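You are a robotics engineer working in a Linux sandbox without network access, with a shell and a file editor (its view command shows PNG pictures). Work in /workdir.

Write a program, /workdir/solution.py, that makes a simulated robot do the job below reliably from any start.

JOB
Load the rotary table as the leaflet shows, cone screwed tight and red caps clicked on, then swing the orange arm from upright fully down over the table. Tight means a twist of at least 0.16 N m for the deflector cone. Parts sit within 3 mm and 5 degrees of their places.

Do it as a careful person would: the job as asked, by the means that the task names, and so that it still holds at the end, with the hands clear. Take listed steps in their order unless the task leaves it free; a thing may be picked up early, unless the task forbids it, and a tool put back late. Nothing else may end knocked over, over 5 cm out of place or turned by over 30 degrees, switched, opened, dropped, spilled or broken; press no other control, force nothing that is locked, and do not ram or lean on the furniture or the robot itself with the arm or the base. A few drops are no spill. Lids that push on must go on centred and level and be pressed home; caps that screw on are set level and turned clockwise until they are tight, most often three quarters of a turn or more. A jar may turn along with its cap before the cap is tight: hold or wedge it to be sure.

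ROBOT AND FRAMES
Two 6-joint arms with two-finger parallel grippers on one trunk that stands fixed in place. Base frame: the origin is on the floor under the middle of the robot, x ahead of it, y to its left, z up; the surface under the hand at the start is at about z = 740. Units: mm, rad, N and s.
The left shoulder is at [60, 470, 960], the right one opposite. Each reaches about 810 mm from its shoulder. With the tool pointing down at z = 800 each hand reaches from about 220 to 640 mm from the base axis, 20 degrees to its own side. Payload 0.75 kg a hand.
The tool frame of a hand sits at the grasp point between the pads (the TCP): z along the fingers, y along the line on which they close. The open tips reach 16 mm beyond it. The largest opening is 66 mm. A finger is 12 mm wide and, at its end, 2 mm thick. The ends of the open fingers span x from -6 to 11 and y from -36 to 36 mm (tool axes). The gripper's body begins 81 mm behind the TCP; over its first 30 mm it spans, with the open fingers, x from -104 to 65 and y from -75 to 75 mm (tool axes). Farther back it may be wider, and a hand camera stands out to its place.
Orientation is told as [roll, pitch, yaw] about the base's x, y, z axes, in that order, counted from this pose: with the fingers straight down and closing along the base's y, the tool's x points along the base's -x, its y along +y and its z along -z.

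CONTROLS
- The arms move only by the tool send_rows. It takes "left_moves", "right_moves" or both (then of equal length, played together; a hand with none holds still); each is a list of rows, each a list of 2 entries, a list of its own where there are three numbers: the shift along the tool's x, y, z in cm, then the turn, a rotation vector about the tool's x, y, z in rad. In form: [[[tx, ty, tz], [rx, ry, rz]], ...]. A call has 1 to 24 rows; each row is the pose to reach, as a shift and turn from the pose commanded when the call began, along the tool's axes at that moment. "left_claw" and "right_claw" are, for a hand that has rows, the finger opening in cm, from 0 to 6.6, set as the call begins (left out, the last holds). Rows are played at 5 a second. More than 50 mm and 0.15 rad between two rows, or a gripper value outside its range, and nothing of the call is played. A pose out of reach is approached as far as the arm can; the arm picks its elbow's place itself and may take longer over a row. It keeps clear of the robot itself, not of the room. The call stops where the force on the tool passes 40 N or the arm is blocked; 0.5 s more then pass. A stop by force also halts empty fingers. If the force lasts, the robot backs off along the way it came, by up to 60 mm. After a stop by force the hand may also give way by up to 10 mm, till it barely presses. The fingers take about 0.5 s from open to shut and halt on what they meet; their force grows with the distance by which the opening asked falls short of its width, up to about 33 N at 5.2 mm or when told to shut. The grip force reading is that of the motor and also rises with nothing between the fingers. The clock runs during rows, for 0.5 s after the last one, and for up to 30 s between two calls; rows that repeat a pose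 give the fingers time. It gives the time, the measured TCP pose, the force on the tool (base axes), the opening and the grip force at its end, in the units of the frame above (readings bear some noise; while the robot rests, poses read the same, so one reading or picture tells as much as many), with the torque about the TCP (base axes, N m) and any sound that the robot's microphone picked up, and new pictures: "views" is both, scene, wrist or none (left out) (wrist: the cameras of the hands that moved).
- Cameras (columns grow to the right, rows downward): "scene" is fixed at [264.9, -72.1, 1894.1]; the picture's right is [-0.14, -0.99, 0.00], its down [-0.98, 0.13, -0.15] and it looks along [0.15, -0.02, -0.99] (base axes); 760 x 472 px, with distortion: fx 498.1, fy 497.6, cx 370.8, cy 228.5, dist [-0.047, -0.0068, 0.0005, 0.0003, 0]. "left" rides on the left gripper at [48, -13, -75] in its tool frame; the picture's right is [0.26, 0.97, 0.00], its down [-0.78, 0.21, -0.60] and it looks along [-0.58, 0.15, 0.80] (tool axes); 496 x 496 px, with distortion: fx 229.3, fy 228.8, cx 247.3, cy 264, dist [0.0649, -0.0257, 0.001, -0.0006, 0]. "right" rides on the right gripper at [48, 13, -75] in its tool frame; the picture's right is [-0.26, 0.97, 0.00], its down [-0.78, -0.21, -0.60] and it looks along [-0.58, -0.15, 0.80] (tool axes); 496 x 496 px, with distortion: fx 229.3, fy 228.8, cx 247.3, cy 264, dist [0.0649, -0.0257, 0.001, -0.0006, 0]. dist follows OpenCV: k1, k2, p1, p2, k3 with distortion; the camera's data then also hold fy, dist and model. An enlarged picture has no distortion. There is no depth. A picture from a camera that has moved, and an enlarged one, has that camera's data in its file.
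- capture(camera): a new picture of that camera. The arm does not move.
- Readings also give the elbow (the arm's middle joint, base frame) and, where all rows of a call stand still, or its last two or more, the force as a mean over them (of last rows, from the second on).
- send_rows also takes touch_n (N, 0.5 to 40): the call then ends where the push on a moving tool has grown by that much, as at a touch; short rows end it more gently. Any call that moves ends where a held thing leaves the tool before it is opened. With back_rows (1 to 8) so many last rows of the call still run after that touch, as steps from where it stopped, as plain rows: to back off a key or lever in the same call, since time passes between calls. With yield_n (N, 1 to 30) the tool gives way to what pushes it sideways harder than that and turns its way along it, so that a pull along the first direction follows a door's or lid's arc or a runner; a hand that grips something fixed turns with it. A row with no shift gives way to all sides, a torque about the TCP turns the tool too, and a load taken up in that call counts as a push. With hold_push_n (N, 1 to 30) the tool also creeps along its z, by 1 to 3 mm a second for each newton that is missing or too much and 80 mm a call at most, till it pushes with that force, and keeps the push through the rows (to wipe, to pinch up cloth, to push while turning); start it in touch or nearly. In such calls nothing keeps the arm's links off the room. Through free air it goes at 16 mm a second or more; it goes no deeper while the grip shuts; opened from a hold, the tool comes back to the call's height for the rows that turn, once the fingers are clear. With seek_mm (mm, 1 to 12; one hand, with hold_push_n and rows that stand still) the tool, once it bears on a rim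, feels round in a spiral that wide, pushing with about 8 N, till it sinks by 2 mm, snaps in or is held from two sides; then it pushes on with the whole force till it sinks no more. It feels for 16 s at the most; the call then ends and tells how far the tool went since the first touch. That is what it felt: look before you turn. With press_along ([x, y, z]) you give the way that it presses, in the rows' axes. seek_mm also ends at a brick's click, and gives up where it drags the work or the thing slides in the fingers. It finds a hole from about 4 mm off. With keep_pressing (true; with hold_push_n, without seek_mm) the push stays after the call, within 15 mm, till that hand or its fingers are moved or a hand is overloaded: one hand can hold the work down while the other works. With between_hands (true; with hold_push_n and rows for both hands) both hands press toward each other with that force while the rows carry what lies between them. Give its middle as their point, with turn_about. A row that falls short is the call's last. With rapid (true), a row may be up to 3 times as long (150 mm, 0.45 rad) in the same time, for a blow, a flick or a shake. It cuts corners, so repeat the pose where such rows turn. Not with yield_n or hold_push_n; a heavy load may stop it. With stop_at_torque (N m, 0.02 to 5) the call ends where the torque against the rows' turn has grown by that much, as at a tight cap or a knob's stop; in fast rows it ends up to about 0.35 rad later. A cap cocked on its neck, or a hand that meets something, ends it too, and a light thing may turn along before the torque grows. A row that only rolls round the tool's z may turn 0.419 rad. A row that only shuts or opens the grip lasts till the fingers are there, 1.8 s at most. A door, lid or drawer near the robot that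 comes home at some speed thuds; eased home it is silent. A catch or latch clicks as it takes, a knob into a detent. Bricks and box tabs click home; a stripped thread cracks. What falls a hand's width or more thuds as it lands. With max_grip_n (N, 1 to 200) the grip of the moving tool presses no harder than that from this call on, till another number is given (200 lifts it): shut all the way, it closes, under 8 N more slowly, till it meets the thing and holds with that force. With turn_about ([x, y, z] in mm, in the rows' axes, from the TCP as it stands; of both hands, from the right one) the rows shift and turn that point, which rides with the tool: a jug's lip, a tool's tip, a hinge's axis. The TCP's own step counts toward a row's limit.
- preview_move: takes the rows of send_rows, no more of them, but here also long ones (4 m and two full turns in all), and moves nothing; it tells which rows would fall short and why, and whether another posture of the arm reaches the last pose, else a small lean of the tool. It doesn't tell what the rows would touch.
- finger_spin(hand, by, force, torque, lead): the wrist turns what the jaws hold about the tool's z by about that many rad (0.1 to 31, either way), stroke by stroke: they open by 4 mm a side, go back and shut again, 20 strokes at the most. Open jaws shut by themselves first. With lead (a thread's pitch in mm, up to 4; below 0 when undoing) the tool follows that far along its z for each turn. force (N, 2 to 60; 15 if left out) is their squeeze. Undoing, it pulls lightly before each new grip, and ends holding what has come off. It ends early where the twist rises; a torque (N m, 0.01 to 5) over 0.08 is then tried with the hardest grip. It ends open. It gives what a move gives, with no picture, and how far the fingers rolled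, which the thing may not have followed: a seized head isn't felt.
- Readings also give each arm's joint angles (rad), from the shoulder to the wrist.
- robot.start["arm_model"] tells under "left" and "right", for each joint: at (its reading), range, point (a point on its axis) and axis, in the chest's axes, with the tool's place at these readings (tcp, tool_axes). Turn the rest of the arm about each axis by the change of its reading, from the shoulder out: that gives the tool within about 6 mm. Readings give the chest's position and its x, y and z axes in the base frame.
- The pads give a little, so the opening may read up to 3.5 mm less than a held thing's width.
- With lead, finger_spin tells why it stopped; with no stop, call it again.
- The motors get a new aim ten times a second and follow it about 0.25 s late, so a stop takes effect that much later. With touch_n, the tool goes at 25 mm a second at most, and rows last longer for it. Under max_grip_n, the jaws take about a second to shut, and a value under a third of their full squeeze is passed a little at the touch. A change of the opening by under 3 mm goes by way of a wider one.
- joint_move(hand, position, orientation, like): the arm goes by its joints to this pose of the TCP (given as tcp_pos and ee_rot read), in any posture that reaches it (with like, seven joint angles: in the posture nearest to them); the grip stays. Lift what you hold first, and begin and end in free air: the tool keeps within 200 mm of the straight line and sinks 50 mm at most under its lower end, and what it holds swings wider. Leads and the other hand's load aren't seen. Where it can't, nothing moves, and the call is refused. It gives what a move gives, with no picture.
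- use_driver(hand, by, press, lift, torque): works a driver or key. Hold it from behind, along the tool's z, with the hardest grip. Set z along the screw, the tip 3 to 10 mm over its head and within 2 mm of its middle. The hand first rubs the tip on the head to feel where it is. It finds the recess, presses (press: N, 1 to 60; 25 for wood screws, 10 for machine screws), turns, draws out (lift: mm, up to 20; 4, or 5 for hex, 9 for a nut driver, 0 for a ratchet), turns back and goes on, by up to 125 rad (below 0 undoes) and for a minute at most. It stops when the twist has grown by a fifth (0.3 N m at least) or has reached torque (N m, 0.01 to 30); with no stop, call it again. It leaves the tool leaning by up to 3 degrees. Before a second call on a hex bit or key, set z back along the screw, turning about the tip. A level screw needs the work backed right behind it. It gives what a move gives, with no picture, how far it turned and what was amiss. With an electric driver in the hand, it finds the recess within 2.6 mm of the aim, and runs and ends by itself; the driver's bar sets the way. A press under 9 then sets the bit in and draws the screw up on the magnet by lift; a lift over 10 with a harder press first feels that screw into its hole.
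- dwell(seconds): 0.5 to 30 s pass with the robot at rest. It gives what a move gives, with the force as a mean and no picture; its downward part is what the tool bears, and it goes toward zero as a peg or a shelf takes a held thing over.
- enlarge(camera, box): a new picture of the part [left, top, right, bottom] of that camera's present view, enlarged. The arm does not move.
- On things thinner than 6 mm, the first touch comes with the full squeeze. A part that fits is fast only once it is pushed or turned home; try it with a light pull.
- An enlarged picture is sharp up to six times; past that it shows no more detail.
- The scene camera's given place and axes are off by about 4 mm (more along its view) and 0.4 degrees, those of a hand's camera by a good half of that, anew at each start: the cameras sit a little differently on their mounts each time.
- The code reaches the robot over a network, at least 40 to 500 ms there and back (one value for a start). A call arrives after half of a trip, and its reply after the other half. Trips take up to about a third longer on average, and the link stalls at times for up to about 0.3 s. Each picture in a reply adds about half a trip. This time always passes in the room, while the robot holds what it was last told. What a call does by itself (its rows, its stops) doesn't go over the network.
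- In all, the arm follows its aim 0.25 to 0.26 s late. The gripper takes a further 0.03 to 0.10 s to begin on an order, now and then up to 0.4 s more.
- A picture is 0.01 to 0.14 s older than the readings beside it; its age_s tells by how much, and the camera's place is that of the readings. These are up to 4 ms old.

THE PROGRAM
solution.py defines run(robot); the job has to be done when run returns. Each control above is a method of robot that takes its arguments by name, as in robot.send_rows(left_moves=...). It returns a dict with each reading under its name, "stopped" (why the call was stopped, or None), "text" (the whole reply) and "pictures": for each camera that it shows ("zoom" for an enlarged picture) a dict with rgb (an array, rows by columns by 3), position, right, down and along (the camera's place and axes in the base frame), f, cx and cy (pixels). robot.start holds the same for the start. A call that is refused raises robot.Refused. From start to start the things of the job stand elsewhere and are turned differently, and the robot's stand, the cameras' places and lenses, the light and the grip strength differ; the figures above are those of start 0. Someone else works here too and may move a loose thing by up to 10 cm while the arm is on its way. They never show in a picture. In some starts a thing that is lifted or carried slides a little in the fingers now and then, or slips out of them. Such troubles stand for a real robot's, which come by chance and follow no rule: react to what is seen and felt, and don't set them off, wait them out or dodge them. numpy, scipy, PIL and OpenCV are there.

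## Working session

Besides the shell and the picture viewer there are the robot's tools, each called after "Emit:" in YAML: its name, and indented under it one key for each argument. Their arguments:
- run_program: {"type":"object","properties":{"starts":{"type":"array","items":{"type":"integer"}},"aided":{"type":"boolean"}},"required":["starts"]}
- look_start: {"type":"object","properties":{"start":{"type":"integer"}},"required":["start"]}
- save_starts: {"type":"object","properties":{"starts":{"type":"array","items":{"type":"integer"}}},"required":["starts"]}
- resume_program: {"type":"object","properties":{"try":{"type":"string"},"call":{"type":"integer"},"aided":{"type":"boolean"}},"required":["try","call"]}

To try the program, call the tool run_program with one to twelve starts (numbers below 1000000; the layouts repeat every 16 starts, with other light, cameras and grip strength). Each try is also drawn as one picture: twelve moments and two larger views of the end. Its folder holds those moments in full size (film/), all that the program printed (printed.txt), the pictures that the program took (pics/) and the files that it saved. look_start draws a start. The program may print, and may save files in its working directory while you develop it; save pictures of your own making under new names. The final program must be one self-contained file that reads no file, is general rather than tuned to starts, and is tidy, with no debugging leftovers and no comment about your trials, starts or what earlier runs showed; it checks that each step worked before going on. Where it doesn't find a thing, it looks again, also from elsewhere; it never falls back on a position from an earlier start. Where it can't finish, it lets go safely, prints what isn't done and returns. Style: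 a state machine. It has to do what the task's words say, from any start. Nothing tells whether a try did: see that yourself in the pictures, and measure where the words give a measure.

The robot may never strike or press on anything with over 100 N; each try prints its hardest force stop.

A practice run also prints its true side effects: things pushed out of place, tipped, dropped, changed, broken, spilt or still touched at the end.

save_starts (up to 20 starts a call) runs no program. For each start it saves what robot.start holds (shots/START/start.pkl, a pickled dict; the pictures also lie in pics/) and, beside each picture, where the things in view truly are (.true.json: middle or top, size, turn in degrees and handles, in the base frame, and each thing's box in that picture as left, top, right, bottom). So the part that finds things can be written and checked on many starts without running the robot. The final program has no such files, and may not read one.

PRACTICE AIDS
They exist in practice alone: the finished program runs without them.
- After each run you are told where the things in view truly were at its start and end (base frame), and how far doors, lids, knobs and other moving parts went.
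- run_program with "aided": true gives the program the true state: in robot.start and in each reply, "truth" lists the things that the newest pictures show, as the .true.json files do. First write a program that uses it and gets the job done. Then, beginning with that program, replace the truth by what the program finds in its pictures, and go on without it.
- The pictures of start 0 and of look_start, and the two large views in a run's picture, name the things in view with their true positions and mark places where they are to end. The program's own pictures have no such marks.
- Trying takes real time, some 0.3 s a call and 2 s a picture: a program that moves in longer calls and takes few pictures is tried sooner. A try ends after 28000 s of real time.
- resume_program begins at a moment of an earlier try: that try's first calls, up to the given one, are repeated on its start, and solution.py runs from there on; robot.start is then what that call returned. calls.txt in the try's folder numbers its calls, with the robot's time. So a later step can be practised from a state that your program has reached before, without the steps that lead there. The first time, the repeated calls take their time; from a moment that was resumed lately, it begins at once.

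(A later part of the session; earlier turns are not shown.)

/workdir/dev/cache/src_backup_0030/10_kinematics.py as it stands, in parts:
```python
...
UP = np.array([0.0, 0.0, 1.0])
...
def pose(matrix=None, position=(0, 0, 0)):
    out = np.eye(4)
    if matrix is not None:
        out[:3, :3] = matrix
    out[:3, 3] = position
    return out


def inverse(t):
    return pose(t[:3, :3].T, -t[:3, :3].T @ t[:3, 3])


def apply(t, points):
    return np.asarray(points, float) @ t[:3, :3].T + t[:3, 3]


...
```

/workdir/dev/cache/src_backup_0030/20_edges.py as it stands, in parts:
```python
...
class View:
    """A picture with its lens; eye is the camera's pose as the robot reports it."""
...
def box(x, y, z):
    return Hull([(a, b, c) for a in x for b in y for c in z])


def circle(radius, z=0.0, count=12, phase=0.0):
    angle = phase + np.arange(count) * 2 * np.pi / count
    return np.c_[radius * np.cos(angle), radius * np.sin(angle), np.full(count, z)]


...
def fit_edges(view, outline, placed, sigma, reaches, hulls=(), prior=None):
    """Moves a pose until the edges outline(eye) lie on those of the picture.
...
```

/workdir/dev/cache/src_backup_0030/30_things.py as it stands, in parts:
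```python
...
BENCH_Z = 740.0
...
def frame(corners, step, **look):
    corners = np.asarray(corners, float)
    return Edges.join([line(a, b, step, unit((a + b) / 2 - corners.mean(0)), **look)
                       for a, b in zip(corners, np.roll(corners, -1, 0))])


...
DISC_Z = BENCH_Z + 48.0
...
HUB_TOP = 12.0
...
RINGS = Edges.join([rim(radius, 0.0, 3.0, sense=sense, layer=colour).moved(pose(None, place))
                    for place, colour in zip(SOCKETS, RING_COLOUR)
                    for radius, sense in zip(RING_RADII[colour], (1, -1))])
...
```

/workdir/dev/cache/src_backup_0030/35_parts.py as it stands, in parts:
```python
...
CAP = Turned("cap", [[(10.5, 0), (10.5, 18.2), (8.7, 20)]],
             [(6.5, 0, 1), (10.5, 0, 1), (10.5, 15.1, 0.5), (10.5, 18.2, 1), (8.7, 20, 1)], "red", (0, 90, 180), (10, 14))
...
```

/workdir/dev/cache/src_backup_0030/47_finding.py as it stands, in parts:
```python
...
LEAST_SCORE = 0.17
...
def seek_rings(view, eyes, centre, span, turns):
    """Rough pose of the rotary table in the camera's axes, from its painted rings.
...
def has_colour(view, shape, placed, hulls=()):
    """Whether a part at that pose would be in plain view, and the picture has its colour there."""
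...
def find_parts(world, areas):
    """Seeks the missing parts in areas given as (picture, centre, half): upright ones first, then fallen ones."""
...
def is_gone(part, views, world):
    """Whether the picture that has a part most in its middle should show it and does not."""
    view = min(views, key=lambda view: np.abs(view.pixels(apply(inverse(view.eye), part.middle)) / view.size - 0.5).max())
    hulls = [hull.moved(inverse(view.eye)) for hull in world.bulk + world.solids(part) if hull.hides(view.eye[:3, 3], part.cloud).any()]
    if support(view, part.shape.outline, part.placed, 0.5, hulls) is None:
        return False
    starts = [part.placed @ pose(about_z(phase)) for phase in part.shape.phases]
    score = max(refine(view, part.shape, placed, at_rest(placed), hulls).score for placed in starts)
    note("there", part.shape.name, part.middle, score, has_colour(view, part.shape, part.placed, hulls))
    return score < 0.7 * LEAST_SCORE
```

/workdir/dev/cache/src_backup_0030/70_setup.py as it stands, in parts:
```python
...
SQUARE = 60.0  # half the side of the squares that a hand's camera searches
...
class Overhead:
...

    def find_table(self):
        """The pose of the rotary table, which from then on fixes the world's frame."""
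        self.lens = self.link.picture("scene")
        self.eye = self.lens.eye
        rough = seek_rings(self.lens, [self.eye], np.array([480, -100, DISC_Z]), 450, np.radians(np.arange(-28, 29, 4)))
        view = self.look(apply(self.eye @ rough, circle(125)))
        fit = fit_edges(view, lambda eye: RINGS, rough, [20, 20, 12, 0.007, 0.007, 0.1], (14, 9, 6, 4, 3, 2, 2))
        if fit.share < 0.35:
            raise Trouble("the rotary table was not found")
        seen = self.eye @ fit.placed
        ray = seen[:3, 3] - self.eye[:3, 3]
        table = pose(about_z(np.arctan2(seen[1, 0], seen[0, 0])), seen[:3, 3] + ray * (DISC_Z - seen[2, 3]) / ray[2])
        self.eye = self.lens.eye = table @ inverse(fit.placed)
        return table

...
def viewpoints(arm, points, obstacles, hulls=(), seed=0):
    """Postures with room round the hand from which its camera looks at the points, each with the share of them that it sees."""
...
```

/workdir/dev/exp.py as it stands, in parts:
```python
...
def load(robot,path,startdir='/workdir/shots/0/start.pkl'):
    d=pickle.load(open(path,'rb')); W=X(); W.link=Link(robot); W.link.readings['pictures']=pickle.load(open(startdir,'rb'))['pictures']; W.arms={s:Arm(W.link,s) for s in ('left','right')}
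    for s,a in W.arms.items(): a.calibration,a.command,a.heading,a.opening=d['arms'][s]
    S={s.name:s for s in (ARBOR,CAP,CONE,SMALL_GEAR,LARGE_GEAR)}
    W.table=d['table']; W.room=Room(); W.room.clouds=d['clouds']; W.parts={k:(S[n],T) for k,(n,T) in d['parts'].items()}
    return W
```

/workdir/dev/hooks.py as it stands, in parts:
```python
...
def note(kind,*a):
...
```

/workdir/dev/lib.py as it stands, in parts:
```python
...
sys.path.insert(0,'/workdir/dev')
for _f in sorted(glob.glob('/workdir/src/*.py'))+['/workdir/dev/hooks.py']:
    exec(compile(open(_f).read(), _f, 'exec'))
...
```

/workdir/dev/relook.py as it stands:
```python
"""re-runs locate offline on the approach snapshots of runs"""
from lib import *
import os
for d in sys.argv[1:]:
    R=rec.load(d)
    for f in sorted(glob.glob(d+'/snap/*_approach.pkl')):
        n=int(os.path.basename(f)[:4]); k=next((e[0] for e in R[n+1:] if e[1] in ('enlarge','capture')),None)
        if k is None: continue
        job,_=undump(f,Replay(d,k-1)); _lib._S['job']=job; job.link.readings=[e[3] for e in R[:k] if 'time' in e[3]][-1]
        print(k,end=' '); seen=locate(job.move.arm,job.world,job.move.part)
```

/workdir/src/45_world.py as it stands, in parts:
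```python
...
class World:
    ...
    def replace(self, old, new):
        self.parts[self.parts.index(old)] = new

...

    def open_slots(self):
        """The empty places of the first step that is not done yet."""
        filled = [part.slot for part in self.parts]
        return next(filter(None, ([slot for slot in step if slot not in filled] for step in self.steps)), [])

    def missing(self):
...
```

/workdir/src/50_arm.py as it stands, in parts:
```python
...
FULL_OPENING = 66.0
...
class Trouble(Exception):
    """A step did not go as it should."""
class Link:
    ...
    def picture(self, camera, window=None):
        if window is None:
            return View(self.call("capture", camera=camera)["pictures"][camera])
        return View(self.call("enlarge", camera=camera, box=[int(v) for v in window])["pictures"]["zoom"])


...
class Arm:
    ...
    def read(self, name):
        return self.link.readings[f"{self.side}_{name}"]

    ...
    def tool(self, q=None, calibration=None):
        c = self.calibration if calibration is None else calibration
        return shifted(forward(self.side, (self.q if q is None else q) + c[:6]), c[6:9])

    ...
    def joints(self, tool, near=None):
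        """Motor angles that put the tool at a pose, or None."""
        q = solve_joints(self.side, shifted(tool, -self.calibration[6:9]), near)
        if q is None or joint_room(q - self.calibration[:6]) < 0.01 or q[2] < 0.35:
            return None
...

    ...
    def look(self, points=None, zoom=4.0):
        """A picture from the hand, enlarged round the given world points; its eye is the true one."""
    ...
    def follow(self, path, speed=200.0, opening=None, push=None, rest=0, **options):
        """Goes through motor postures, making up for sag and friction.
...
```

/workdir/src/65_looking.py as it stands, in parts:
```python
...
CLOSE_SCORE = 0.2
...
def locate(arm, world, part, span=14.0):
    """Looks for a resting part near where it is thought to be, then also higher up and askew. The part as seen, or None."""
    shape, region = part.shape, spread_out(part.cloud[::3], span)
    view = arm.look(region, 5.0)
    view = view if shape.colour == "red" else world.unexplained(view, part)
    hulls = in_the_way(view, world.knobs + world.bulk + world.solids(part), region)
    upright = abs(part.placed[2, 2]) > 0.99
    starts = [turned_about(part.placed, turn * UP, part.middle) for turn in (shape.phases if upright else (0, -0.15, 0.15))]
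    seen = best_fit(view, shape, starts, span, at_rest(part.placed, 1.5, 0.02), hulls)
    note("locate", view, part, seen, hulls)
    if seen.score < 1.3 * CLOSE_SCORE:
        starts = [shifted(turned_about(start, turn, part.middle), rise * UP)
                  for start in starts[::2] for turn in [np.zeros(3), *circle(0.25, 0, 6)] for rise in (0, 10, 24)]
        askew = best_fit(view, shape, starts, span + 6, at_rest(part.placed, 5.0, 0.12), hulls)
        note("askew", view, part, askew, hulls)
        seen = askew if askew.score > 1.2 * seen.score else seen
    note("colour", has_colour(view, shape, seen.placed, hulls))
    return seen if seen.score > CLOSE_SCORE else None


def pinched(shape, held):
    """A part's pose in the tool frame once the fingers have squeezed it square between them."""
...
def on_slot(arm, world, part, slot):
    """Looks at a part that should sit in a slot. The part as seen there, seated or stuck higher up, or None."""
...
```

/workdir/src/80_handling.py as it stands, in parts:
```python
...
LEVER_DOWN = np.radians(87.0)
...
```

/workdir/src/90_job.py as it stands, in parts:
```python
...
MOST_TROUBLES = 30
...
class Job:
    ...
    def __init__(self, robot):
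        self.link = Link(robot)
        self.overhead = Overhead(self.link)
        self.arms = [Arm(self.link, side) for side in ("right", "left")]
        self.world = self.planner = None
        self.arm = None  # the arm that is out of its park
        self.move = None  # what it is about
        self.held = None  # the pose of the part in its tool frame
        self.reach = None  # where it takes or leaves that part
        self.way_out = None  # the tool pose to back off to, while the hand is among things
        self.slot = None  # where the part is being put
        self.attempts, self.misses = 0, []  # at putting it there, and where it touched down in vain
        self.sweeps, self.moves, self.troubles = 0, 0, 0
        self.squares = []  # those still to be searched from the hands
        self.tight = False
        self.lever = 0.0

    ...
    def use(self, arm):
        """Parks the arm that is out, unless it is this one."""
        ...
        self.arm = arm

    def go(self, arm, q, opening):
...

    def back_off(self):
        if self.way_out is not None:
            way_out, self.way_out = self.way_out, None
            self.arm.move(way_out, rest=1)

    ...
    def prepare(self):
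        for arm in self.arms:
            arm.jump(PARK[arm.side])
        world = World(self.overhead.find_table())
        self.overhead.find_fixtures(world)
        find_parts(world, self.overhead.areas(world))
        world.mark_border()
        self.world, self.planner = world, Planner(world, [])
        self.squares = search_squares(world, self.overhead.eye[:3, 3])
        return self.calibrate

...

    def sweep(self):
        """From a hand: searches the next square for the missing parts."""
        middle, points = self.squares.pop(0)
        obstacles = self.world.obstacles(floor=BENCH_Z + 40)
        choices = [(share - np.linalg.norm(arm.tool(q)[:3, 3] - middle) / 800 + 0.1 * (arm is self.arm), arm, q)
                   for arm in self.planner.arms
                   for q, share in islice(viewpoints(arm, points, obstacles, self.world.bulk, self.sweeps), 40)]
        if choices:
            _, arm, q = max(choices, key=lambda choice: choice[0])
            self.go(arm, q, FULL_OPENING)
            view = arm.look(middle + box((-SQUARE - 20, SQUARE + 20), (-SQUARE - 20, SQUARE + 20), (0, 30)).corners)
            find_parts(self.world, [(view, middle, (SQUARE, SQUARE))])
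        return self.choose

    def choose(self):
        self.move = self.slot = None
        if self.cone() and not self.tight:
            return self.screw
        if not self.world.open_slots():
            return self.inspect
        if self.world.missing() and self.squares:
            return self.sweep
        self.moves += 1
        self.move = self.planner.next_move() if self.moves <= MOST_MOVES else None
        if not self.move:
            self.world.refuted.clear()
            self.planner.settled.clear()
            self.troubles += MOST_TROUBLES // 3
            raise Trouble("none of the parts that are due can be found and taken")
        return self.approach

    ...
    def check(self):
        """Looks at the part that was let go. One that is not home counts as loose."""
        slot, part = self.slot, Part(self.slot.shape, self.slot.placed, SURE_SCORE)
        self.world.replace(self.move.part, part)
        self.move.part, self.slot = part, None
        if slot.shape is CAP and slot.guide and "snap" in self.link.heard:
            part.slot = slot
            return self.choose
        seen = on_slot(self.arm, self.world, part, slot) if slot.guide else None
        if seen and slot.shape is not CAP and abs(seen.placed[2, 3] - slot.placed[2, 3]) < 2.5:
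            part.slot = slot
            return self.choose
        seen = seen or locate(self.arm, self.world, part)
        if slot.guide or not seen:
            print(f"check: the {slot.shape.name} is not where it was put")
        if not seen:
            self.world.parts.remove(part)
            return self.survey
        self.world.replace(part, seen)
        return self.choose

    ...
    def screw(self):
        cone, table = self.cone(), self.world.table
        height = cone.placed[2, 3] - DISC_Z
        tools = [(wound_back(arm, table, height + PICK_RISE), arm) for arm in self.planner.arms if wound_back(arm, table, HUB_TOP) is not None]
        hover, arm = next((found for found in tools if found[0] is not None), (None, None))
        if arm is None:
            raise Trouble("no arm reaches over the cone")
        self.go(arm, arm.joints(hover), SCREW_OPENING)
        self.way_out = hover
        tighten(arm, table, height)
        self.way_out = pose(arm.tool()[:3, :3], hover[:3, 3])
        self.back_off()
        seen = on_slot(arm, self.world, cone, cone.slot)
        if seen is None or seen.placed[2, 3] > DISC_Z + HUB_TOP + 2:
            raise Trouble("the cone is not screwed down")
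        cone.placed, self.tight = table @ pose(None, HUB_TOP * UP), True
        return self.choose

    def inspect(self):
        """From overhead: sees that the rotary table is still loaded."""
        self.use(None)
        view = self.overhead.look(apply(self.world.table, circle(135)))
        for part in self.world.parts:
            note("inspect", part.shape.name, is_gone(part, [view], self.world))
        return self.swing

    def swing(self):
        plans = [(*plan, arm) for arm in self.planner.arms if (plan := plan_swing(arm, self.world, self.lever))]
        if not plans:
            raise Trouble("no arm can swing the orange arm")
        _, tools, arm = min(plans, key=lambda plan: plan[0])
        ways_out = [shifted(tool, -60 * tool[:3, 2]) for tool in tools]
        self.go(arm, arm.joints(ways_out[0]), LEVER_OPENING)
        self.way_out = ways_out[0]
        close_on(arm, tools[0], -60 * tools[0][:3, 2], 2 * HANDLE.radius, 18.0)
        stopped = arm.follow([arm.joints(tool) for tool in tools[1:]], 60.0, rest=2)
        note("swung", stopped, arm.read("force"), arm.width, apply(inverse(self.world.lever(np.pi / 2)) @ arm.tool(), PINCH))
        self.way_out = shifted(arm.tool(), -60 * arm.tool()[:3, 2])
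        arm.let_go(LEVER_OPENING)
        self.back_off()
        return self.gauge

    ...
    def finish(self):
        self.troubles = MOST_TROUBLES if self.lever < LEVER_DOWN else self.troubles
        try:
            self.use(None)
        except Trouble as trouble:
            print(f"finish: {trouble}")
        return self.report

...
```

```bash
cd /workdir/dev; export OMP_NUM_THREADS=1 OPENBLAS_NUM_THREADS=1; sed -i 's/^import os$/import os, lib as _lib/' relook.py; python3 relook.py ../runs/017_start2 ../runs/019_start2 | cut -c1-140 | paste -sd' ' | sed 's/colour \(True\|False\) /colour \1\n/g' | sed 's/moved//g; s/  */ /g' | cut -c1-230
```

```text
45 locate cone score 0.35 at [ 192. -207. -31.8] [ 0.99 0.71 -0.71] turn 0.5 tilt 0.7 zoom 3.8 colour True
110 locate arbor score 0.40 at [-170.6 199.2 -19.2] [-0.51 0.55 0.33] turn 0.4 tilt 0.3 zoom 5.0 colour True
126 locate arbor score 0.45 at [-106.5 148.6 -19.5] [-0.25 0.49 0.04] turn 0.4 tilt 0.3 zoom 5.0 colour True
143 locate arbor score 0.38 at [-169.8 361.4 -18.6] [-1.18 0.65 0.89] turn 0.5 tilt 0.4 zoom 3.7 colour True
179 locate arbor score 0.47 at [ 67.1 349.3 -16.9] [-0.46 2.49 -1.4 ] turn 0.3 tilt 0.1 zoom 2.9 colour True
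195 locate arbor score 0.44 at [101.4 417.7 -20. ] [-1.11 1.27 -0.5 ] turn 0.2 tilt 0.3 zoom 2.9 colour True
228 locate arbor score 0.38 at [192.5 94.4 -19.5] [0.54 1.07 0.01] turn 0.2 tilt 0.2 zoom 3.3 colour True
248 locate large gear score 0.43 at [ 91.8 -187.9 -39.5] [0.6 0.26 0.52] turn 0.1 tilt 0.1 zoom 3.4 colour True
265 locate large gear score 0.42 at [ 121.9 -302.8 -39. ] [1.07 0.37 0.99] turn 0.1 tilt 0.1 zoom 3.4 colour True
283 locate small gear score 0.47 at [ 1.3 -391.7 -34.9] [ 1.1 -0.59 1.06] turn 0.3 tilt 0.3 zoom 4.4 colour True
299 locate small gear score 0.41 at [-165.5 -48.6 -40.2] [ 0.2 0. -0.19] turn 0.2 tilt 0.2 zoom 4.7 colour True
316 locate large gear score 0.37 at [-142.6 -134.7 -40. ] [ 0.22 -0.73 -0.01] turn 0.2 tilt 0.2 zoom 3.0 colour True
336 locate small gear score 0.50 at [-149.2 -435.8 -39. ] [ 0.85 -0.4 1.05] turn 0.4 tilt 0.4 zoom 4.2 colour True
353 locate cap score 0.56 at [-158. 130.9 -37.4] [-0.51 0.1 0.7 ] turn 0.3 tilt 0.3 zoom 5.0 colour True
368 locate cap score 0.55 at [-147.5 59.9 -37.8] [-0.18 -0.17 0.26] turn 0.3 tilt 0.3 zoom 5.0 colour True
385 locate cap score 0.60 at [ 72.6 252.9 -33. ] [-0.68 0.92 1.04] turn 1.0 tilt 1.0 zoom 4.6 colour True
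404 locate cap score 0.54 at [-35.5 364.4 -37. ] [-1.59 -0.92 1.1 ] turn 0.2 tilt 0.1 zoom 3.9 colour True
441 locate cap score 0.60 at [-64.9 370. -36.6] [0.27 2.12 0.36] turn 1.5 tilt 1.6 zoom 4.4 colour True
459 locate cap score 0.59 at [178.9 395.4 -38.2] [-1.53 1.35 -0.2 ] turn 0.6 tilt 0.6 zoom 4.1 colour True
498 locate cap score 0.55 at [-146.4 128.4 -37.3] [ 0.35 1.38 -0.07] turn 0.5 tilt 0.3 zoom 5.0 colour True
514 locate cap score 0.59 at [215.4 309.2 -39.2] [-1.74 2.52 -1.12] turn 0.7 tilt 0.6 zoom 4.1 colour True
531 locate cap score 0.55 at [-147.9 125.4 -37.3] [ 0.37 1.15 -0.13] turn 0.4 tilt 0.2 zoom 5.0 colour True
2 locate arbor score 0.38 at [-169.9 361.5 -18.6] [-1.34 0.75 0.95] turn 0.5 tilt 0.4 zoom 3.6 colour True
183 locate arbor score 0.14 at [69.5 38.4 27.8] [ 6.19 0.16 -0.86] turn 0.7 tilt 0.6 zoom 4.3 askew arbor score 0.17 at [61.8 35.5 36.4] [-1.54 -2.69 7.7 ] turn 2.4 tilt 2.5 zoom 4.3 colour True
185 locate arbor score 0.00 at [57.6 34.5 25.6] [-0.07 -1.4 -0.48] turn 1.7 tilt 15.7 zoom 5.0 askew arbor score 0.03 at [49.8 32.6 47.1] [-7.89 -3.33 21.03] turn 14.5 tilt 4.7 zoom 5.0 colour False
204 locate arbor score 0.03 at [54.3 23.3 25.3] [ -2.98 -12.56 -0.01] turn 3.5 tilt 14.9 zoom 5.0 askew arbor score 0.03 at [74.9 32.5 38.3] [17.6 -3.31 13. ] turn 17.3 tilt 28.4 zoom 5.0 colour True
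207 locate arbor score 0.06 at [68.1 34.1 35. ] [ 8.21 -1.98 -0.08] turn 3.4 tilt 30.0 zoom 4.3 askew arbor score 0.06 at [69.6 32.9 36.2] [ 9.77 -3.18 1.16] turn 16.6 tilt 13.5 zoom 4.3 colour True
210 locate arbor score 0.08 at [75.4 36.4 40.6] [6.36 1.08 0.43] turn 2.2 tilt 16.6 zoom 5.0 askew arbor score 0.11 at [83.8 38.9 38.8] [14.74 3.57 -1.32] turn 14.2 tilt 31.2 zoom 5.0 colour True
213 locate arbor score 0.10 at [65.7 33.1 37.1] [ 6.71 -2.23 0.25] turn 4.5 tilt 34.2 zoom 4.3 askew arbor score 0.09 at [67.2 33.4 35.7] [ 8.26 -1.89 -1.1 ] turn 13.3 tilt 20.3 zoom 4.3 colour True
```

```bash
cd /workdir; cat > dev/ed.py <<'E'
def sub(f,a,b,n=1):
    f='/workdir/src/'+f; s=open(f).read(); assert s.count(a)>=1,(f,a); assert n==0 or s.count(a)==n,(f,a,s.count(a)); open(f,'w').write(s.replace(a,b))
def between(f,a,b,new):
    f='/workdir/src/'+f; s=open(f).read(); i=s.index(a); j=s.index(b,i) if b else len(s); open(f,'w').write(s[:i]+new+s[j:])
K,E,T,P,R,W,F,A,RT,G,L,S,H,J='10_kinematics.py 20_edges.py 30_things.py 35_parts.py 40_room.py 45_world.py 47_finding.py 50_arm.py 55_route.py 60_grasps.py 65_looking.py 70_setup.py 80_handling.py 90_job.py'.split()
E
cd dev; python3 - <<'E'
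from ed import *
sub(L,'''    note("colour", has_colour(view, shape, seen.placed, hulls))
    return seen if seen.score > CLOSE_SCORE else None


def pinched''','''    return seen if seen.score > CLOSE_SCORE and (shape.colour != "red" or has_colour(view, shape, seen.placed, hulls)) else None


def pinched''')
sub(F,"    return score < 0.7 * LEAST_SCORE\n","    return score < 0.7 * LEAST_SCORE or not has_colour(view, part.shape, part.placed, hulls)\n")
sub(W,'''    def open_slots(self):
        """The empty places of the first step that is not done yet."""
        filled = [part.slot for part in self.parts]
        return next(filter(None, ([slot for slot in step if slot not in filled] for step in self.steps)), [])
''','''    def steps_done(self):
        filled = {part.slot for part in self.parts}
        return next((k for k, step in enumerate(self.steps) if not filled.issuperset(step)), len(self.steps))

    def open_slots(self):
        """The empty places of the first step that is not done yet."""
        filled = {part.slot for part in self.parts}
        return [slot for step in self.steps[self.steps_done():][:1] for slot in step if slot not in filled]
''')
between(J,"    def sweep(self):","    def choose(self):",'''    def sweep(self):
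        """From a hand: searches the next square for the missing parts."""
        middle, points = self.squares.pop(0)
        if self.bring_eye(points):
            view = self.arm.look(middle + box((-SQUARE - 20, SQUARE + 20), (-SQUARE - 20, SQUARE + 20), (0, 30)).corners)
            find_parts(self.world, [(view, middle, (SQUARE, SQUARE))])
        return self.choose

    def inspect(self):
        """From overhead: sees that the parts of the last step are all in their places. In doubt a hand looks too."""
        world = self.world
        self.use(None)
        view = self.overhead.look(apply(world.table, circle(135)))
        for part in [part for part in world.parts if part.slot in world.steps[self.inspected]]:
            if is_gone(part, [view], world) and self.bring_eye(part.cloud) and not on_slot(self.arm, world, part, part.slot):
                print(f"inspect: the {part.shape.name} has left its place")
                world.parts.remove(part)
                return self.survey
        self.inspected += 1
        return self.choose

''')
sub(J,'''        if not self.world.open_slots():
            return self.inspect
''','''        if self.inspected < self.world.steps_done():
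            return self.inspect
        if not self.world.open_slots():
            return self.swing
''')
between(J,'''    def inspect(self):
        """From overhead: sees that the rotary''',"    def swing(self):","")
sub(J,'''    def back_off(self):''','''    def bring_eye(self, points):
        """Brings a hand to where its camera sees the points. False if none can get there."""
        obstacles = self.world.obstacles(floor=BENCH_Z + 40)
        choices = [(share - np.linalg.norm(arm.tool(q)[:3, 3] - points.mean(0)) / 800 + 0.1 * (arm is self.arm), arm, q)
                   for arm in self.planner.arms
                   for q, share in islice(viewpoints(arm, points, obstacles, self.world.bulk, self.surveys), 40)]
        if choices:
            self.go(*max(choices, key=lambda choice: choice[0])[1:], FULL_OPENING)
        return bool(choices)

    def back_off(self):''')
sub(J,"self.sweeps","self.surveys",0)
sub(J,"        self.tight = False\n","        self.inspected = 0  # how many steps have been seen to be done\n        self.tight = False\n")
sub(J,"cone.placed, self.tight = table @ pose(None, HUB_TOP * UP), True","cone.placed, self.tight, self.inspected = table @ pose(None, HUB_TOP * UP), True, 1")
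sub(J,"        self.troubles = MOST_TROUBLES if self.lever < LEVER_DOWN else self.troubles\n","")
sub(J,'''        stopped = arm.follow([arm.joints(tool) for tool in tools[1:]], 60.0, rest=2)
        note("swung", stopped, ''','''        arm.follow([arm.joints(tool) for tool in tools[1:]], 60.0, rest=2)
        note("swung", arm.link.readings["stopped"], ''')
between(S,"    def find_table(self):","        seen = self.eye @ fit.placed",'''    def find_table(self, others):
        """The pose of the rotary table, which from then on fixes the world's frame. Other pictures may show where to look."""
        self.lens = self.link.picture("scene")
        self.eye = self.lens.eye
        turns = np.radians(np.arange(-28, 29, 4))
        for view in [self.lens, *others]:
            rough = view.eye @ seek_rings(view, [view.eye], np.array([480, -100, DISC_Z]), 450, turns)
            if view is not self.lens:
                rough = self.eye @ seek_rings(self.look(apply(rough, circle(190))), [self.eye], rough[:3, 3], 80, turns)
            fit = fit_edges(self.look(apply(rough, circle(125))), lambda eye: RINGS, inverse(self.eye) @ rough,
                            [20, 20, 12, 0.007, 0.007, 0.1], (14, 9, 6, 4, 3, 2, 2))
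            if fit.share > 0.35:
                break
        else:
            raise Trouble("the rotary table was not found")
''')
sub(J,"self.overhead.find_table()","self.overhead.find_table([arm.lens for arm in self.arms])")
sub(J,'''        if slot.shape is CAP and slot.guide and "snap" in self.link.heard:
            part.slot = slot
            return self.choose
        seen = on_slot(self.arm, self.world, part, slot) if slot.guide else None
        if seen and slot.shape is not CAP and abs(seen.placed[2, 3] - slot.placed[2, 3]) < 2.5:
''','''        seen = on_slot(self.arm, self.world, part, slot) if slot.guide else None
        if seen and ("snap" in self.link.heard if slot.shape is CAP else abs(seen.placed[2, 3] - slot.placed[2, 3]) < 2.5):
''')
E
cat > t23.py <<'E'
from lib import *
import pickle
for s in range(0,16,3):
    st=pickle.load(open(f'/workdir/shots/{s}/start.pkl','rb')); o=[]
    for c in ('scene','right','left'):
        v=View(st['pictures'][c]); r=v.eye@seek_rings(v,[v.eye],np.array([480,-100,DISC_Z]),450,np.radians(np.arange(-28,29,4))); o.append(r[:2,3].round())
    print(s,o)
E
export OMP_NUM_THREADS=1 OPENBLAS_NUM_THREADS=1; python3 t23.py; cd ..; rm -f STOP; python3 dev/build.py dev
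```

```text
0 [array([ 506., -168.]), array([ 528., -150.]), array([854.,  16.])]
3 [array([ 454., -322.]), array([ 458., -320.]), array([904.,   4.])]
6 [array([ 586., -316.]), array([ 428., -320.]), array([798., -12.])]
9 [array([ 452., -120.]), array([ 448., -446.]), array([ 434., -128.])]
12 [array([ 442., -510.]), array([ 444., -300.]), array([764., 150.])]
15 [array([ 456., -322.]), array([ 438., -312.]), array([ 362., -182.])]
2508 lines
```

```bash
cd /workdir/dev; export OMP_NUM_THREADS=1 OPENBLAS_NUM_THREADS=1; nohup python3 plan.py 0 9 > cache/plan09.txt 2>&1 &
echo started
```

```text
started
```

Emit:
run_program:
  starts: [4]

```text
start 4: the program ran to its end; ended at 1015 s after 484 calls; force stops 0; side effects: none; picture: runs/020_start4/film.png
truly, at the start (base frame, mm): arbor middle [465.0, 128.0, 768.0], turned 143.0 degrees; large gear middle [397.0, -698.0, 752.0], turned 169.0 degrees; arbor middle [404.0, 54.0, 750.0], turned 11.0 degrees; small gear middle [571.0, -552.0, 748.0], turned 58.0 degrees; arbor middle [649.0, -125.0, 768.0], turned -98.0 degrees; large gear middle [567.0, -702.0, 748.0], turned 144.0 degrees; arbor middle [306.0, -66.0, 768.0], turned 95.0 degrees; small gear middle [648.0, -468.0, 748.0], turned -161.0 degrees; arbor middle [588.0, -31.0, 772.0], turned -91.0 degrees; large gear middle [349.0, -604.0, 752.0], turned -173.0 degrees; arbor middle [292.0, 19.0, 768.0], turned -5.0 degrees; small gear middle [461.0, -637.0, 752.0], turned 70.0 degrees; mask cap middle [375.0, 79.0, 750.0], turned -144.0 degrees; mask cap middle [515.0, 118.0, 750.0], turned -116.0 degrees; mask cap middle [636.0, -178.0, 750.0], turned 38.0 degrees; mask cap middle [508.0, 12.0, 754.0], turned 140.0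 degrees
truly, at the end (base frame, mm): arbor middle [387.0, -281.0, 817.0], turned 110.0 degrees; large gear middle [387.0, -281.0, 822.0], turned -70.0 degrees; arbor middle [455.0, -242.0, 817.0], turned -109.0 degrees; small gear middle [387.0, -359.0, 822.0], turned 83.0 degrees; arbor middle [523.0, -359.0, 817.0], turned -23.0 degrees; large gear middle [523.0, -281.0, 822.0], turned -160.0 degrees; arbor middle [455.0, -398.0, 817.0], turned 49.0 degrees; small gear middle [523.0, -359.0, 822.0], turned 176.0 degrees; arbor middle [523.0, -281.0, 817.0], turned 166.0 degrees; large gear middle [455.0, -398.0, 822.0], turned -143.0 degrees; arbor middle [387.0, -359.0, 817.0], turned -50.0 degrees; small gear middle [454.0, -242.0, 822.0], turned 109.0 degrees; mask cap middle [523.0, -359.0, 841.0], turned 140.0 degrees; mask cap middle [455.0, -242.0, 841.0], turned -162.0 degrees; mask cap middle [387.0, -281.0, 841.0], turned 146.0 degrees; mask cap middle [387.0, -359.0, 841.0], turned -40.0 degrees
The table is loaded and the orange arm is down.
```

```bash
cd /workdir; cat > dev/show.sh <<'E'
#!/bin/bash
# compact view of a run's log
grep -E 'APPROACH|halt|  off |!!|cpu|RECOVER|SURVEY|SWEEP|INSPECT|swung|lever|  at |askew|there|real time|Error|missing' $1/log.txt | sed 's/  */ /g' | cut -c1-${2:-150}
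E
chmod +x dev/show.sh; dev/show.sh runs/020_start4; cat dev/cache/plan09.txt
```

```text
[17 4] cpu 24
[17 4] missing [] low [('arbor', 0.33, [-51.0, 373.0, -38.0]), ('cone', 0.36, [160.0, 79.0, -31.0]), ('arbor', 0.38, [194.0, 193.0, -19.0])]
[44 110] cpu 14
[44 110] APPROACH right cone at [160. 79. -31.] tilt 0 -> slot[ 0. 0. 15.] cost 4.1 room 9.2 lean 0.30
[49 124] at [ 0.8 -0.04 -0.16]
[54 136] halt [-1.1 -0.69 9.92] [0. 0. 0.]
[55 137] off [0.42 0.59 3.45] [0.9, 1.2, 2.1] 35.1
[57 140] off [ 0.75 -0.02 -0.69] [1.0, -0.1, 9.9] 34.4
[65 157] at [ 0.22 -0.74 -0.24]
[74 183] at [ 0.11 -0.04 0.59]
[84 209] at [ 0.16 0.06 -0.45]
[94 234] at [-0.29 -0.04 -0.24]
[106 257] APPROACH right arbor at [-149. 253. -20.] tilt 0 -> slot[ -0. -78. 1.] cost 0.1 room 26.3 lean -0.00
[111 267] at [-0.77 -0.37 -0.74]
[116 277] halt [-0.11 0.11 19.86] [0. 0. 0.]
[117 279] off [-0.04 0.22 10.85] [2.0, 1.3, 2.3] 11.1
[119 281] off [ 0.28 0.24 -0.81] [1.7, 0.7, 10.5] 11.1
[123 287] APPROACH right arbor at [-162. 338. -19.] tilt 0 -> slot[-68. -39. 1.] cost 0.4 room 28.5 lean -0.00
[127 297] at [-0.4 0.56 -0.12]
[133 307] halt [-0.34 -0.64 19.87] [0. 0. 0.]
[134 309] off [ 0.03 0.04 10.8 ] [2.0, 0.4, 2.5] 10.7
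[136 312] off [ 0.15 -0.4 0.08] [1.9, -0.6, 11.2] 10.7
[140 317] APPROACH right arbor at [194. 193. -19.] tilt 0 -> slot[ 67. -39. 1.] cost 3.6 room 29.6 lean 0.55
[144 327] at [-0.17 0.27 1.74]
[150 341] halt [ 0.19 0.56 19.11] [0. 0. 0.]
[151 342] off [-0.08 -0.06 9.39] [-0.1, 0.9, 0.8] 11.0
[153 345] off [ 0.97 -0.64 -0.11] [3.1, 2.1, 15.3] 10.5
[157 350] APPROACH right arbor at [133. 288. -16.] tilt 0 -> slot[68. 39. 1.] cost 4.0 room 21.8 lean 0.55
[163 365] at [-0.28 -1.54 -1.26]
[170 378] halt [-0.84 0.57 19.72] [0. 0. 0.]
[171 380] off [-0.06 -0.12 9.02] [-0.2, -1.2, 1.0] 10.5
[173 383] off [-0. 0.37 0.05] [4.9, 0.4, 13.7] 10.5
[177 388] APPROACH right arbor at [ 11. 446. -19.] tilt 0 -> slot[-67. 39. 1.] cost 5.7 room 26.6 lean 0.85
[182 400] at [-0.5 -0.42 -1.19]
[188 411] halt [-0.68 -0.2 20.88] [0. 0. 0.]
[189 413] off [-0.32 -0.17 12.12] [3.4, 2.1, 1.1] 11.0
[191 415] off [-1.02 -0.52 0.18] [6.7, 2.0, 6.4] 11.0
[195 420] cpu 10
[195 420] APPROACH left arbor at [-51. 373. -38.] tilt 99 -> STOP[-10. 390. -33.] cost 21.3 room 5.6 lean -1.80
[204 449] at [-0.23 1.81 -1.19]
[214 466] APPROACH right arbor at [-29. 372. -39.] tilt 100 -> slot[ 0. 78. 1.] cost 6.4 room 8.9 lean 1.20
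[221 484] at [-0.72 -1.07 -0.67]
[227 501] halt [ 0.46 -0.02 20.15] [0. 0. 0.]
[228 502] off [-0.56 0.72 8. ] [0.2, -2.2, 2.8] 10.8
[230 505] off [-0.46 1.48 -0.28] [5.7, 2.4, 17.9] 10.8
[234 510] INSPECT 
[236 517] there arbor [ 388.26 -359.1 817.5 ] 0.43 True
[236 517] there arbor [ 455.72 -398.25 817.5 ] 0.43 True
[236 517] there arbor [ 388.44 -281.1 817.5 ] 0.44 True
[236 517] there arbor [ 523.54 -281.41 817.5 ] 0.38 True
[236 517] there arbor [ 523.36 -359.41 817.5 ] 0.39 True
[236 517] there arbor [ 456.08 -242.25 817.5 ] 0.4 True
[236 517] APPROACH right large gear at [-106. -284. -36.] tilt 0 -> slot[ -0. -78. 26.] cost 0.2 room 16.6 lean -0.00
[240 527] at [-0.63 0.3 -0.2 ]
[247 538] halt [-0.25 0.18 34.45] [0. 0. 0.]
[248 540] off [-1.6 -0.14 25.36] [0.2, -1.2, 0.2] 51.7
[250 544] off [-0.48 0.02 -0.03] [2.2, -1.4, 12.5] 51.7
[254 549] APPROACH right small gear at [ 115. -232. -40.] tilt 0 -> slot[-68. -39. 26.] cost 0.4 room 21.8 lean -0.00
[258 560] at [-0.13 0.91 0.06]
[263 569] halt [-0.26 -0.03 34.55] [0. 0. 0.]
[264 571] off [-0.75 0.49 24.93] [0.4, -0.1, 1.6] 31.2
[266 574] off [-0.29 0.26 0.13] [0.4, -0.4, 8.2] 31.2
[270 580] APPROACH right large gear at [ -59. -378. -36.] tilt 0 -> slot[-67. 39. 26.] cost 0.7 room 16.7 lean -0.00
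[275 591] at [ 1.06 -0.53 0.3 ]
[282 604] halt [-0.64 0.64 35. ] [0. 0. 0.]
[283 606] off [-0.52 -0.52 25.17] [2.0, -0.4, 0.4] 51.2
[285 610] off [ 0.12 -0.14 0.29] [0.3, 1.2, 12.2] 50.9
[289 615] APPROACH right small gear at [ 5. -317. -36.] tilt 0 -> slot[ 0. 78. 26.] cost 0.9 room 10.2 lean -0.00
[294 626] at [-0.07 0.6 0.99]
[299 636] halt [-0.39 0.56 34.55] [0. 0. 0.]
[300 638] off [-0.45 0.31 24.95] [0.8, 1.0, 1.1] 30.9
[302 641] off [-0.21 0.24 -0.24] [-1.1, -0.4, 11.2] 30.9
[306 647] APPROACH right large gear at [ 111. -382. -40.] tilt 0 -> slot[68. 39. 26.] cost 1.0 room 15.5 lean 0.30
[310 658] at [0.83 0.21 0.58]
[316 671] halt [-0.5 0.11 33.62] [0. 0. 0.]
[317 673] off [-1.49 -1.22 23.06] [1.3, -0.8, -0.2] 50.6
[319 676] off [-0.16 -0.28 -0.15] [5.1, 1.8, 3.3] 50.6
[323 682] APPROACH right small gear at [ 193. -149. -40.] tilt 0 -> slot[ 67. -39. 26.] cost 1.3 room 15.6 lean 0.30
[329 696] at [-0.54 -0.61 -0.64]
[334 706] halt [-0.77 -0.17 35.2 ] [0. 0. 0.]
[335 707] off [-2.39 -0.58 24.06] [0.7, 0.6, -0.5] 30.5
[337 711] off [-1.2 -0.33 -0.05] [4.9, -0.7, 5.0] 30.5
[341 716] INSPECT 
[343 721] there small gear [ 523.36 -359.41 822. ] 0.51 True
[343 721] there large gear [ 388.44 -281.1 822. ] 0.51 True
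[343 721] there small gear [ 456.08 -242.25 822. ] 0.47 True
[343 721] there large gear [ 523.54 -281.41 822. ] 0.52 True
[343 721] there small gear [ 388.26 -359.1 822. ] 0.51 True
[343 721] there large gear [ 455.72 -398.25 822. ] 0.55 True
[343 721] APPROACH right cap at [-155. 146. -38.] tilt 0 -> slot[ -0. -78. 43.] cost 0.8 room 21.2 lean -0.00
[348 733] at [ 0.48 -0.21 -0.21]
[353 742] halt [-0.4 0.36 17.68] [0. 0. 0.]
[354 744] off [-0.47 0.21 9.4 ] [1.6, 0.2, 1.1] 19.9
[356 747] off [ 0.63 0.27 -0.48] [-0.8, -1.4, 17.6] 19.9
[360 753] APPROACH right cap at [133. 135. -38.] tilt 0 -> slot[68. 39. 43.] cost 2.2 room 8.9 lean 0.30
[365 767] at [-0.18 -0.07 -0.47]
[370 776] halt [-0.01 0.07 19.47] [0. 0. 0.]
[371 778] off [-0.87 -0.58 7.7 ] [-0.1, -0.7, 1.7] 19.7
[373 781] off [-0.07 -0.32 -0.08] [5.4, 3.0, 18.0] 19.7
[377 786] APPROACH right cap at [-79. 400. -38.] tilt 0 -> slot[ 67. -39. 43.] cost 3.3 room 35.9 lean 0.30
[383 800] at [0.38 0. 0.63]
[389 817] halt [-0.24 0.66 18.2 ] [0. 0. 0.]
[390 819] off [-1.69 -0.09 8.99] [0.5, 0.1, 1.2] 19.7
[392 822] off [-2.41 0.2 -0.39] [6.0, -0.2, 17.7] 19.7
[396 827] APPROACH right cap at [ 54. 332. -34.] tilt 0 -> slot[-68. -39. 43.] cost 3.8 room 8.7 lean 0.55
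[400 840] at [1.02 0.18 0.99]
[406 855] halt [ 0.38 0.45 18.56] [0. 0. 0.]
[407 857] off [0.3 0.33 8.19] [-0.3, -0.5, 0.7] 19.9
[409 860] off [ 1.48 1.29 -1.51] [-1.2, -5.6, 22.6] 19.9
[413 866] APPROACH right cap at [182. 142. -38.] tilt 0 -> slot[-67. 39. 43.] cost 3.6 room 10.7 lean 0.55
[418 883] at [0.97 0.43 0.88]
[424 896] halt [-0.06 0.22 17.66] [0. 0. 0.]
[425 898] off [ 0.2 -0.96 7.97] [-0.7, 1.4, 1.8] 20.1
[427 901] off [ 1.16 -2.65 -1.87] [1.6, 8.0, 22.9] 20.1
[431 906] APPROACH left cap at [ 61. 438. -38.] tilt 0 -> STOP[-150. 330. -48.] cost 8.9 room 25.5 lean -0.00
[440 925] at [-0.58 2.31 -1.3 ]
[450 941] APPROACH right cap at [-149. 330. -38.] tilt 1 -> slot[ 0. 78. 43.] cost 0.7 room 15.6 lean -0.00
[457 957] at [-0.28 0.8 0.75]
[464 968] halt [-0.35 -0.61 17.87] [0. 0. 0.]
[465 970] off [-0.39 -0.4 7.28] [0.7, 0.9, 1.9] 19.6
[467 973] off [ 1.07 0.17 -1.16] [2.5, 1.3, 19.9] 19.6
[471 978] INSPECT 
[473 982] there cap [ 388.44 -281.1 841. ] 0.57 True
[473 982] there cap [ 456.08 -242.25 841. ] 0.43 True
[473 982] there cap [ 523.36 -359.41 841. ] 0.57 True
[473 982] there cap [ 455.72 -398.25 841. ] 0.58 True
[473 982] there cap [ 388.26 -359.1 841. ] 0.57 True
[473 982] there cap [ 523.54 -281.41 841. ] 0.46 True
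[476 993] at [-0.41 0.8 -0.32]
[479 1004] swung None [-0.7, -2.8, 15.0] 21.8 [ -3.02 0.13 167.78]
[483 1010] lever [89. 89.05] share 0.36 0.24
[484 1015] !! The table is loaded and the orange arm is down.
[484 1015] real time 641
0 [ 506. -168.] t 31 worst 6.5 co:6.2l0.70 ar:0.1 ar:0.5 ar:1.3 ar:1.4 Lar:4.4l0.70 Lar:7.1l-0.85 sm:0.5 la:0.5 la:1.9 sm:2.2 sm:2.4 la:5.6l0.70 ca:0.8 Lca:5.7l0.85 Lca:6.4l0.70 Lca~[-150.   70.]:13.2l0.55 ca:1.3 Lca~[-150.  130.]:13.5l0.30 ca:2.6 STUCK [('cap', array([152.94,  73.93, -38.19]))]
9 [ 451. -121.] t 29 worst 11.0 co:1.5 ar:0.3 Lar:2.6 Lar:2.8 Lar:4.1l0.85 Lar:4.3l0.70 ar:8.7l0.85 la:0.2 sm:0.4 la:0.9 sm:2.2 sm:1.7 la:4.9l-0.00 ca:0.8 Lca:4.0 Lca:4.3l0.55 Lca:10.5l0.70 STUCK [('cap', array([150.05,  64.3 , -38.13])), ('cap', array([199.8 ,  70.24, -38.11]))]
```

View /workdir/runs/020_start4/film.png

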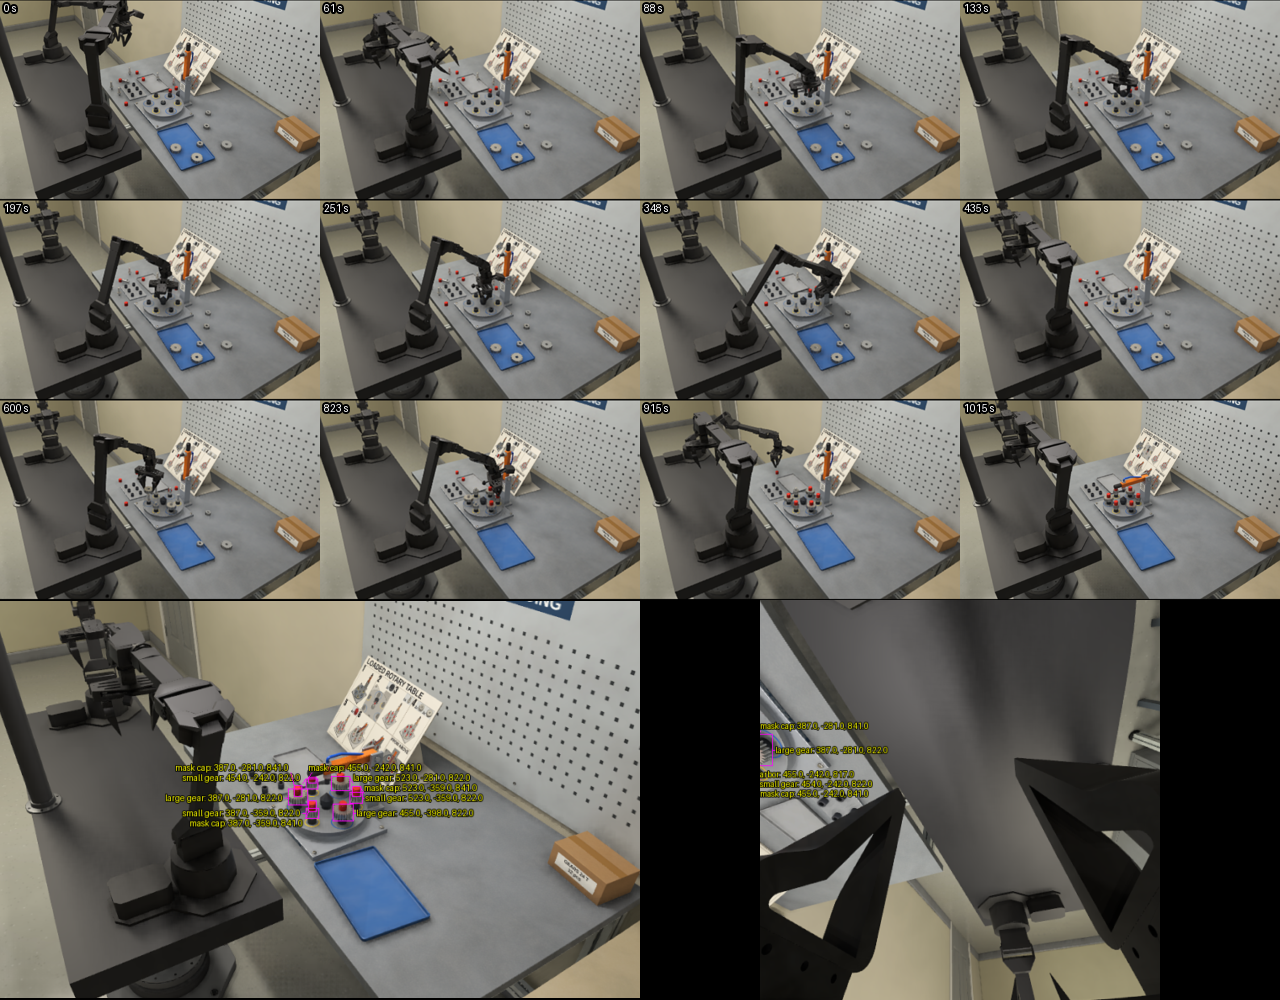

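```bash
cd /workdir; ls runs/020_start4; grep -E 'twist|on slot cone' runs/020_start4/log.txt | cut -c1-120
```

```text
calls.txt
film
film.png
log.txt
ov
pics
printed.txt
rec.pkl
snap
solution.py
[61 145]   on slot cone score 0.41 at [-0.7  0.4 32.4] moved [0.03 0.07 0.76] turn 0.4 tilt 0.4 zoom 3.8
[68 168]   twist 0.09 0.03 False [ 455.98 -320.09  821.87] [3.3, 0.0, 5.2]
[69 173]   twist 2.6 0.06 False [ 455.37 -320.37  821.14] [1.0, -1.0, 0.6]
[77 192]   twist 0.08 0.01 False [ 456.16 -320.03  822.21] [-0.1, -0.1, 4.5]
[78 197]   twist 2.6 0.07 False [ 455.65 -320.42  821.38] [2.0, 1.0, 4.5]
[87 218]   twist 0.1 0.02 False [ 457.23 -319.84  818.89] [6.7, 1.1, 0.0]
[88 223]   twist 2.6 0.07 False [ 454.95 -321.42  817.94] [0.4, 0.0, 2.8]
[97 244]   twist 0.09 0.06 False [ 455.73 -320.2   820.04] [0.0, 0.0, 7.4]
[98 246]   twist 0.43 -0.16 True [ 455.84 -320.11  820.06] [1.2, 1.5, -1.3]
[99 247]   twist 0.44 0.24 False [ 455.82 -320.09  820.05] [2.2, -0.1, 0.1]
[100 248]   twist 0.47 0.29 False [ 455.91 -320.09  819.94] [2.2, -0.5, 3.8]
[101 249]   twist 0.51 0.32 False [ 455.91 -320.09  819.94] [0.0, 0.4, 1.5]
[102 250]   twist 0.55 0.37 False [ 455.82 -320.1   819.95] [0.8, 0.6, 0.3]
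[106 257]   on slot cone score 0.34 at [ 0.2  0.3 28.8] moved [ 0.25  0.25 -3.45] turn 0.5 tilt 0.5 zoom 4.5
```

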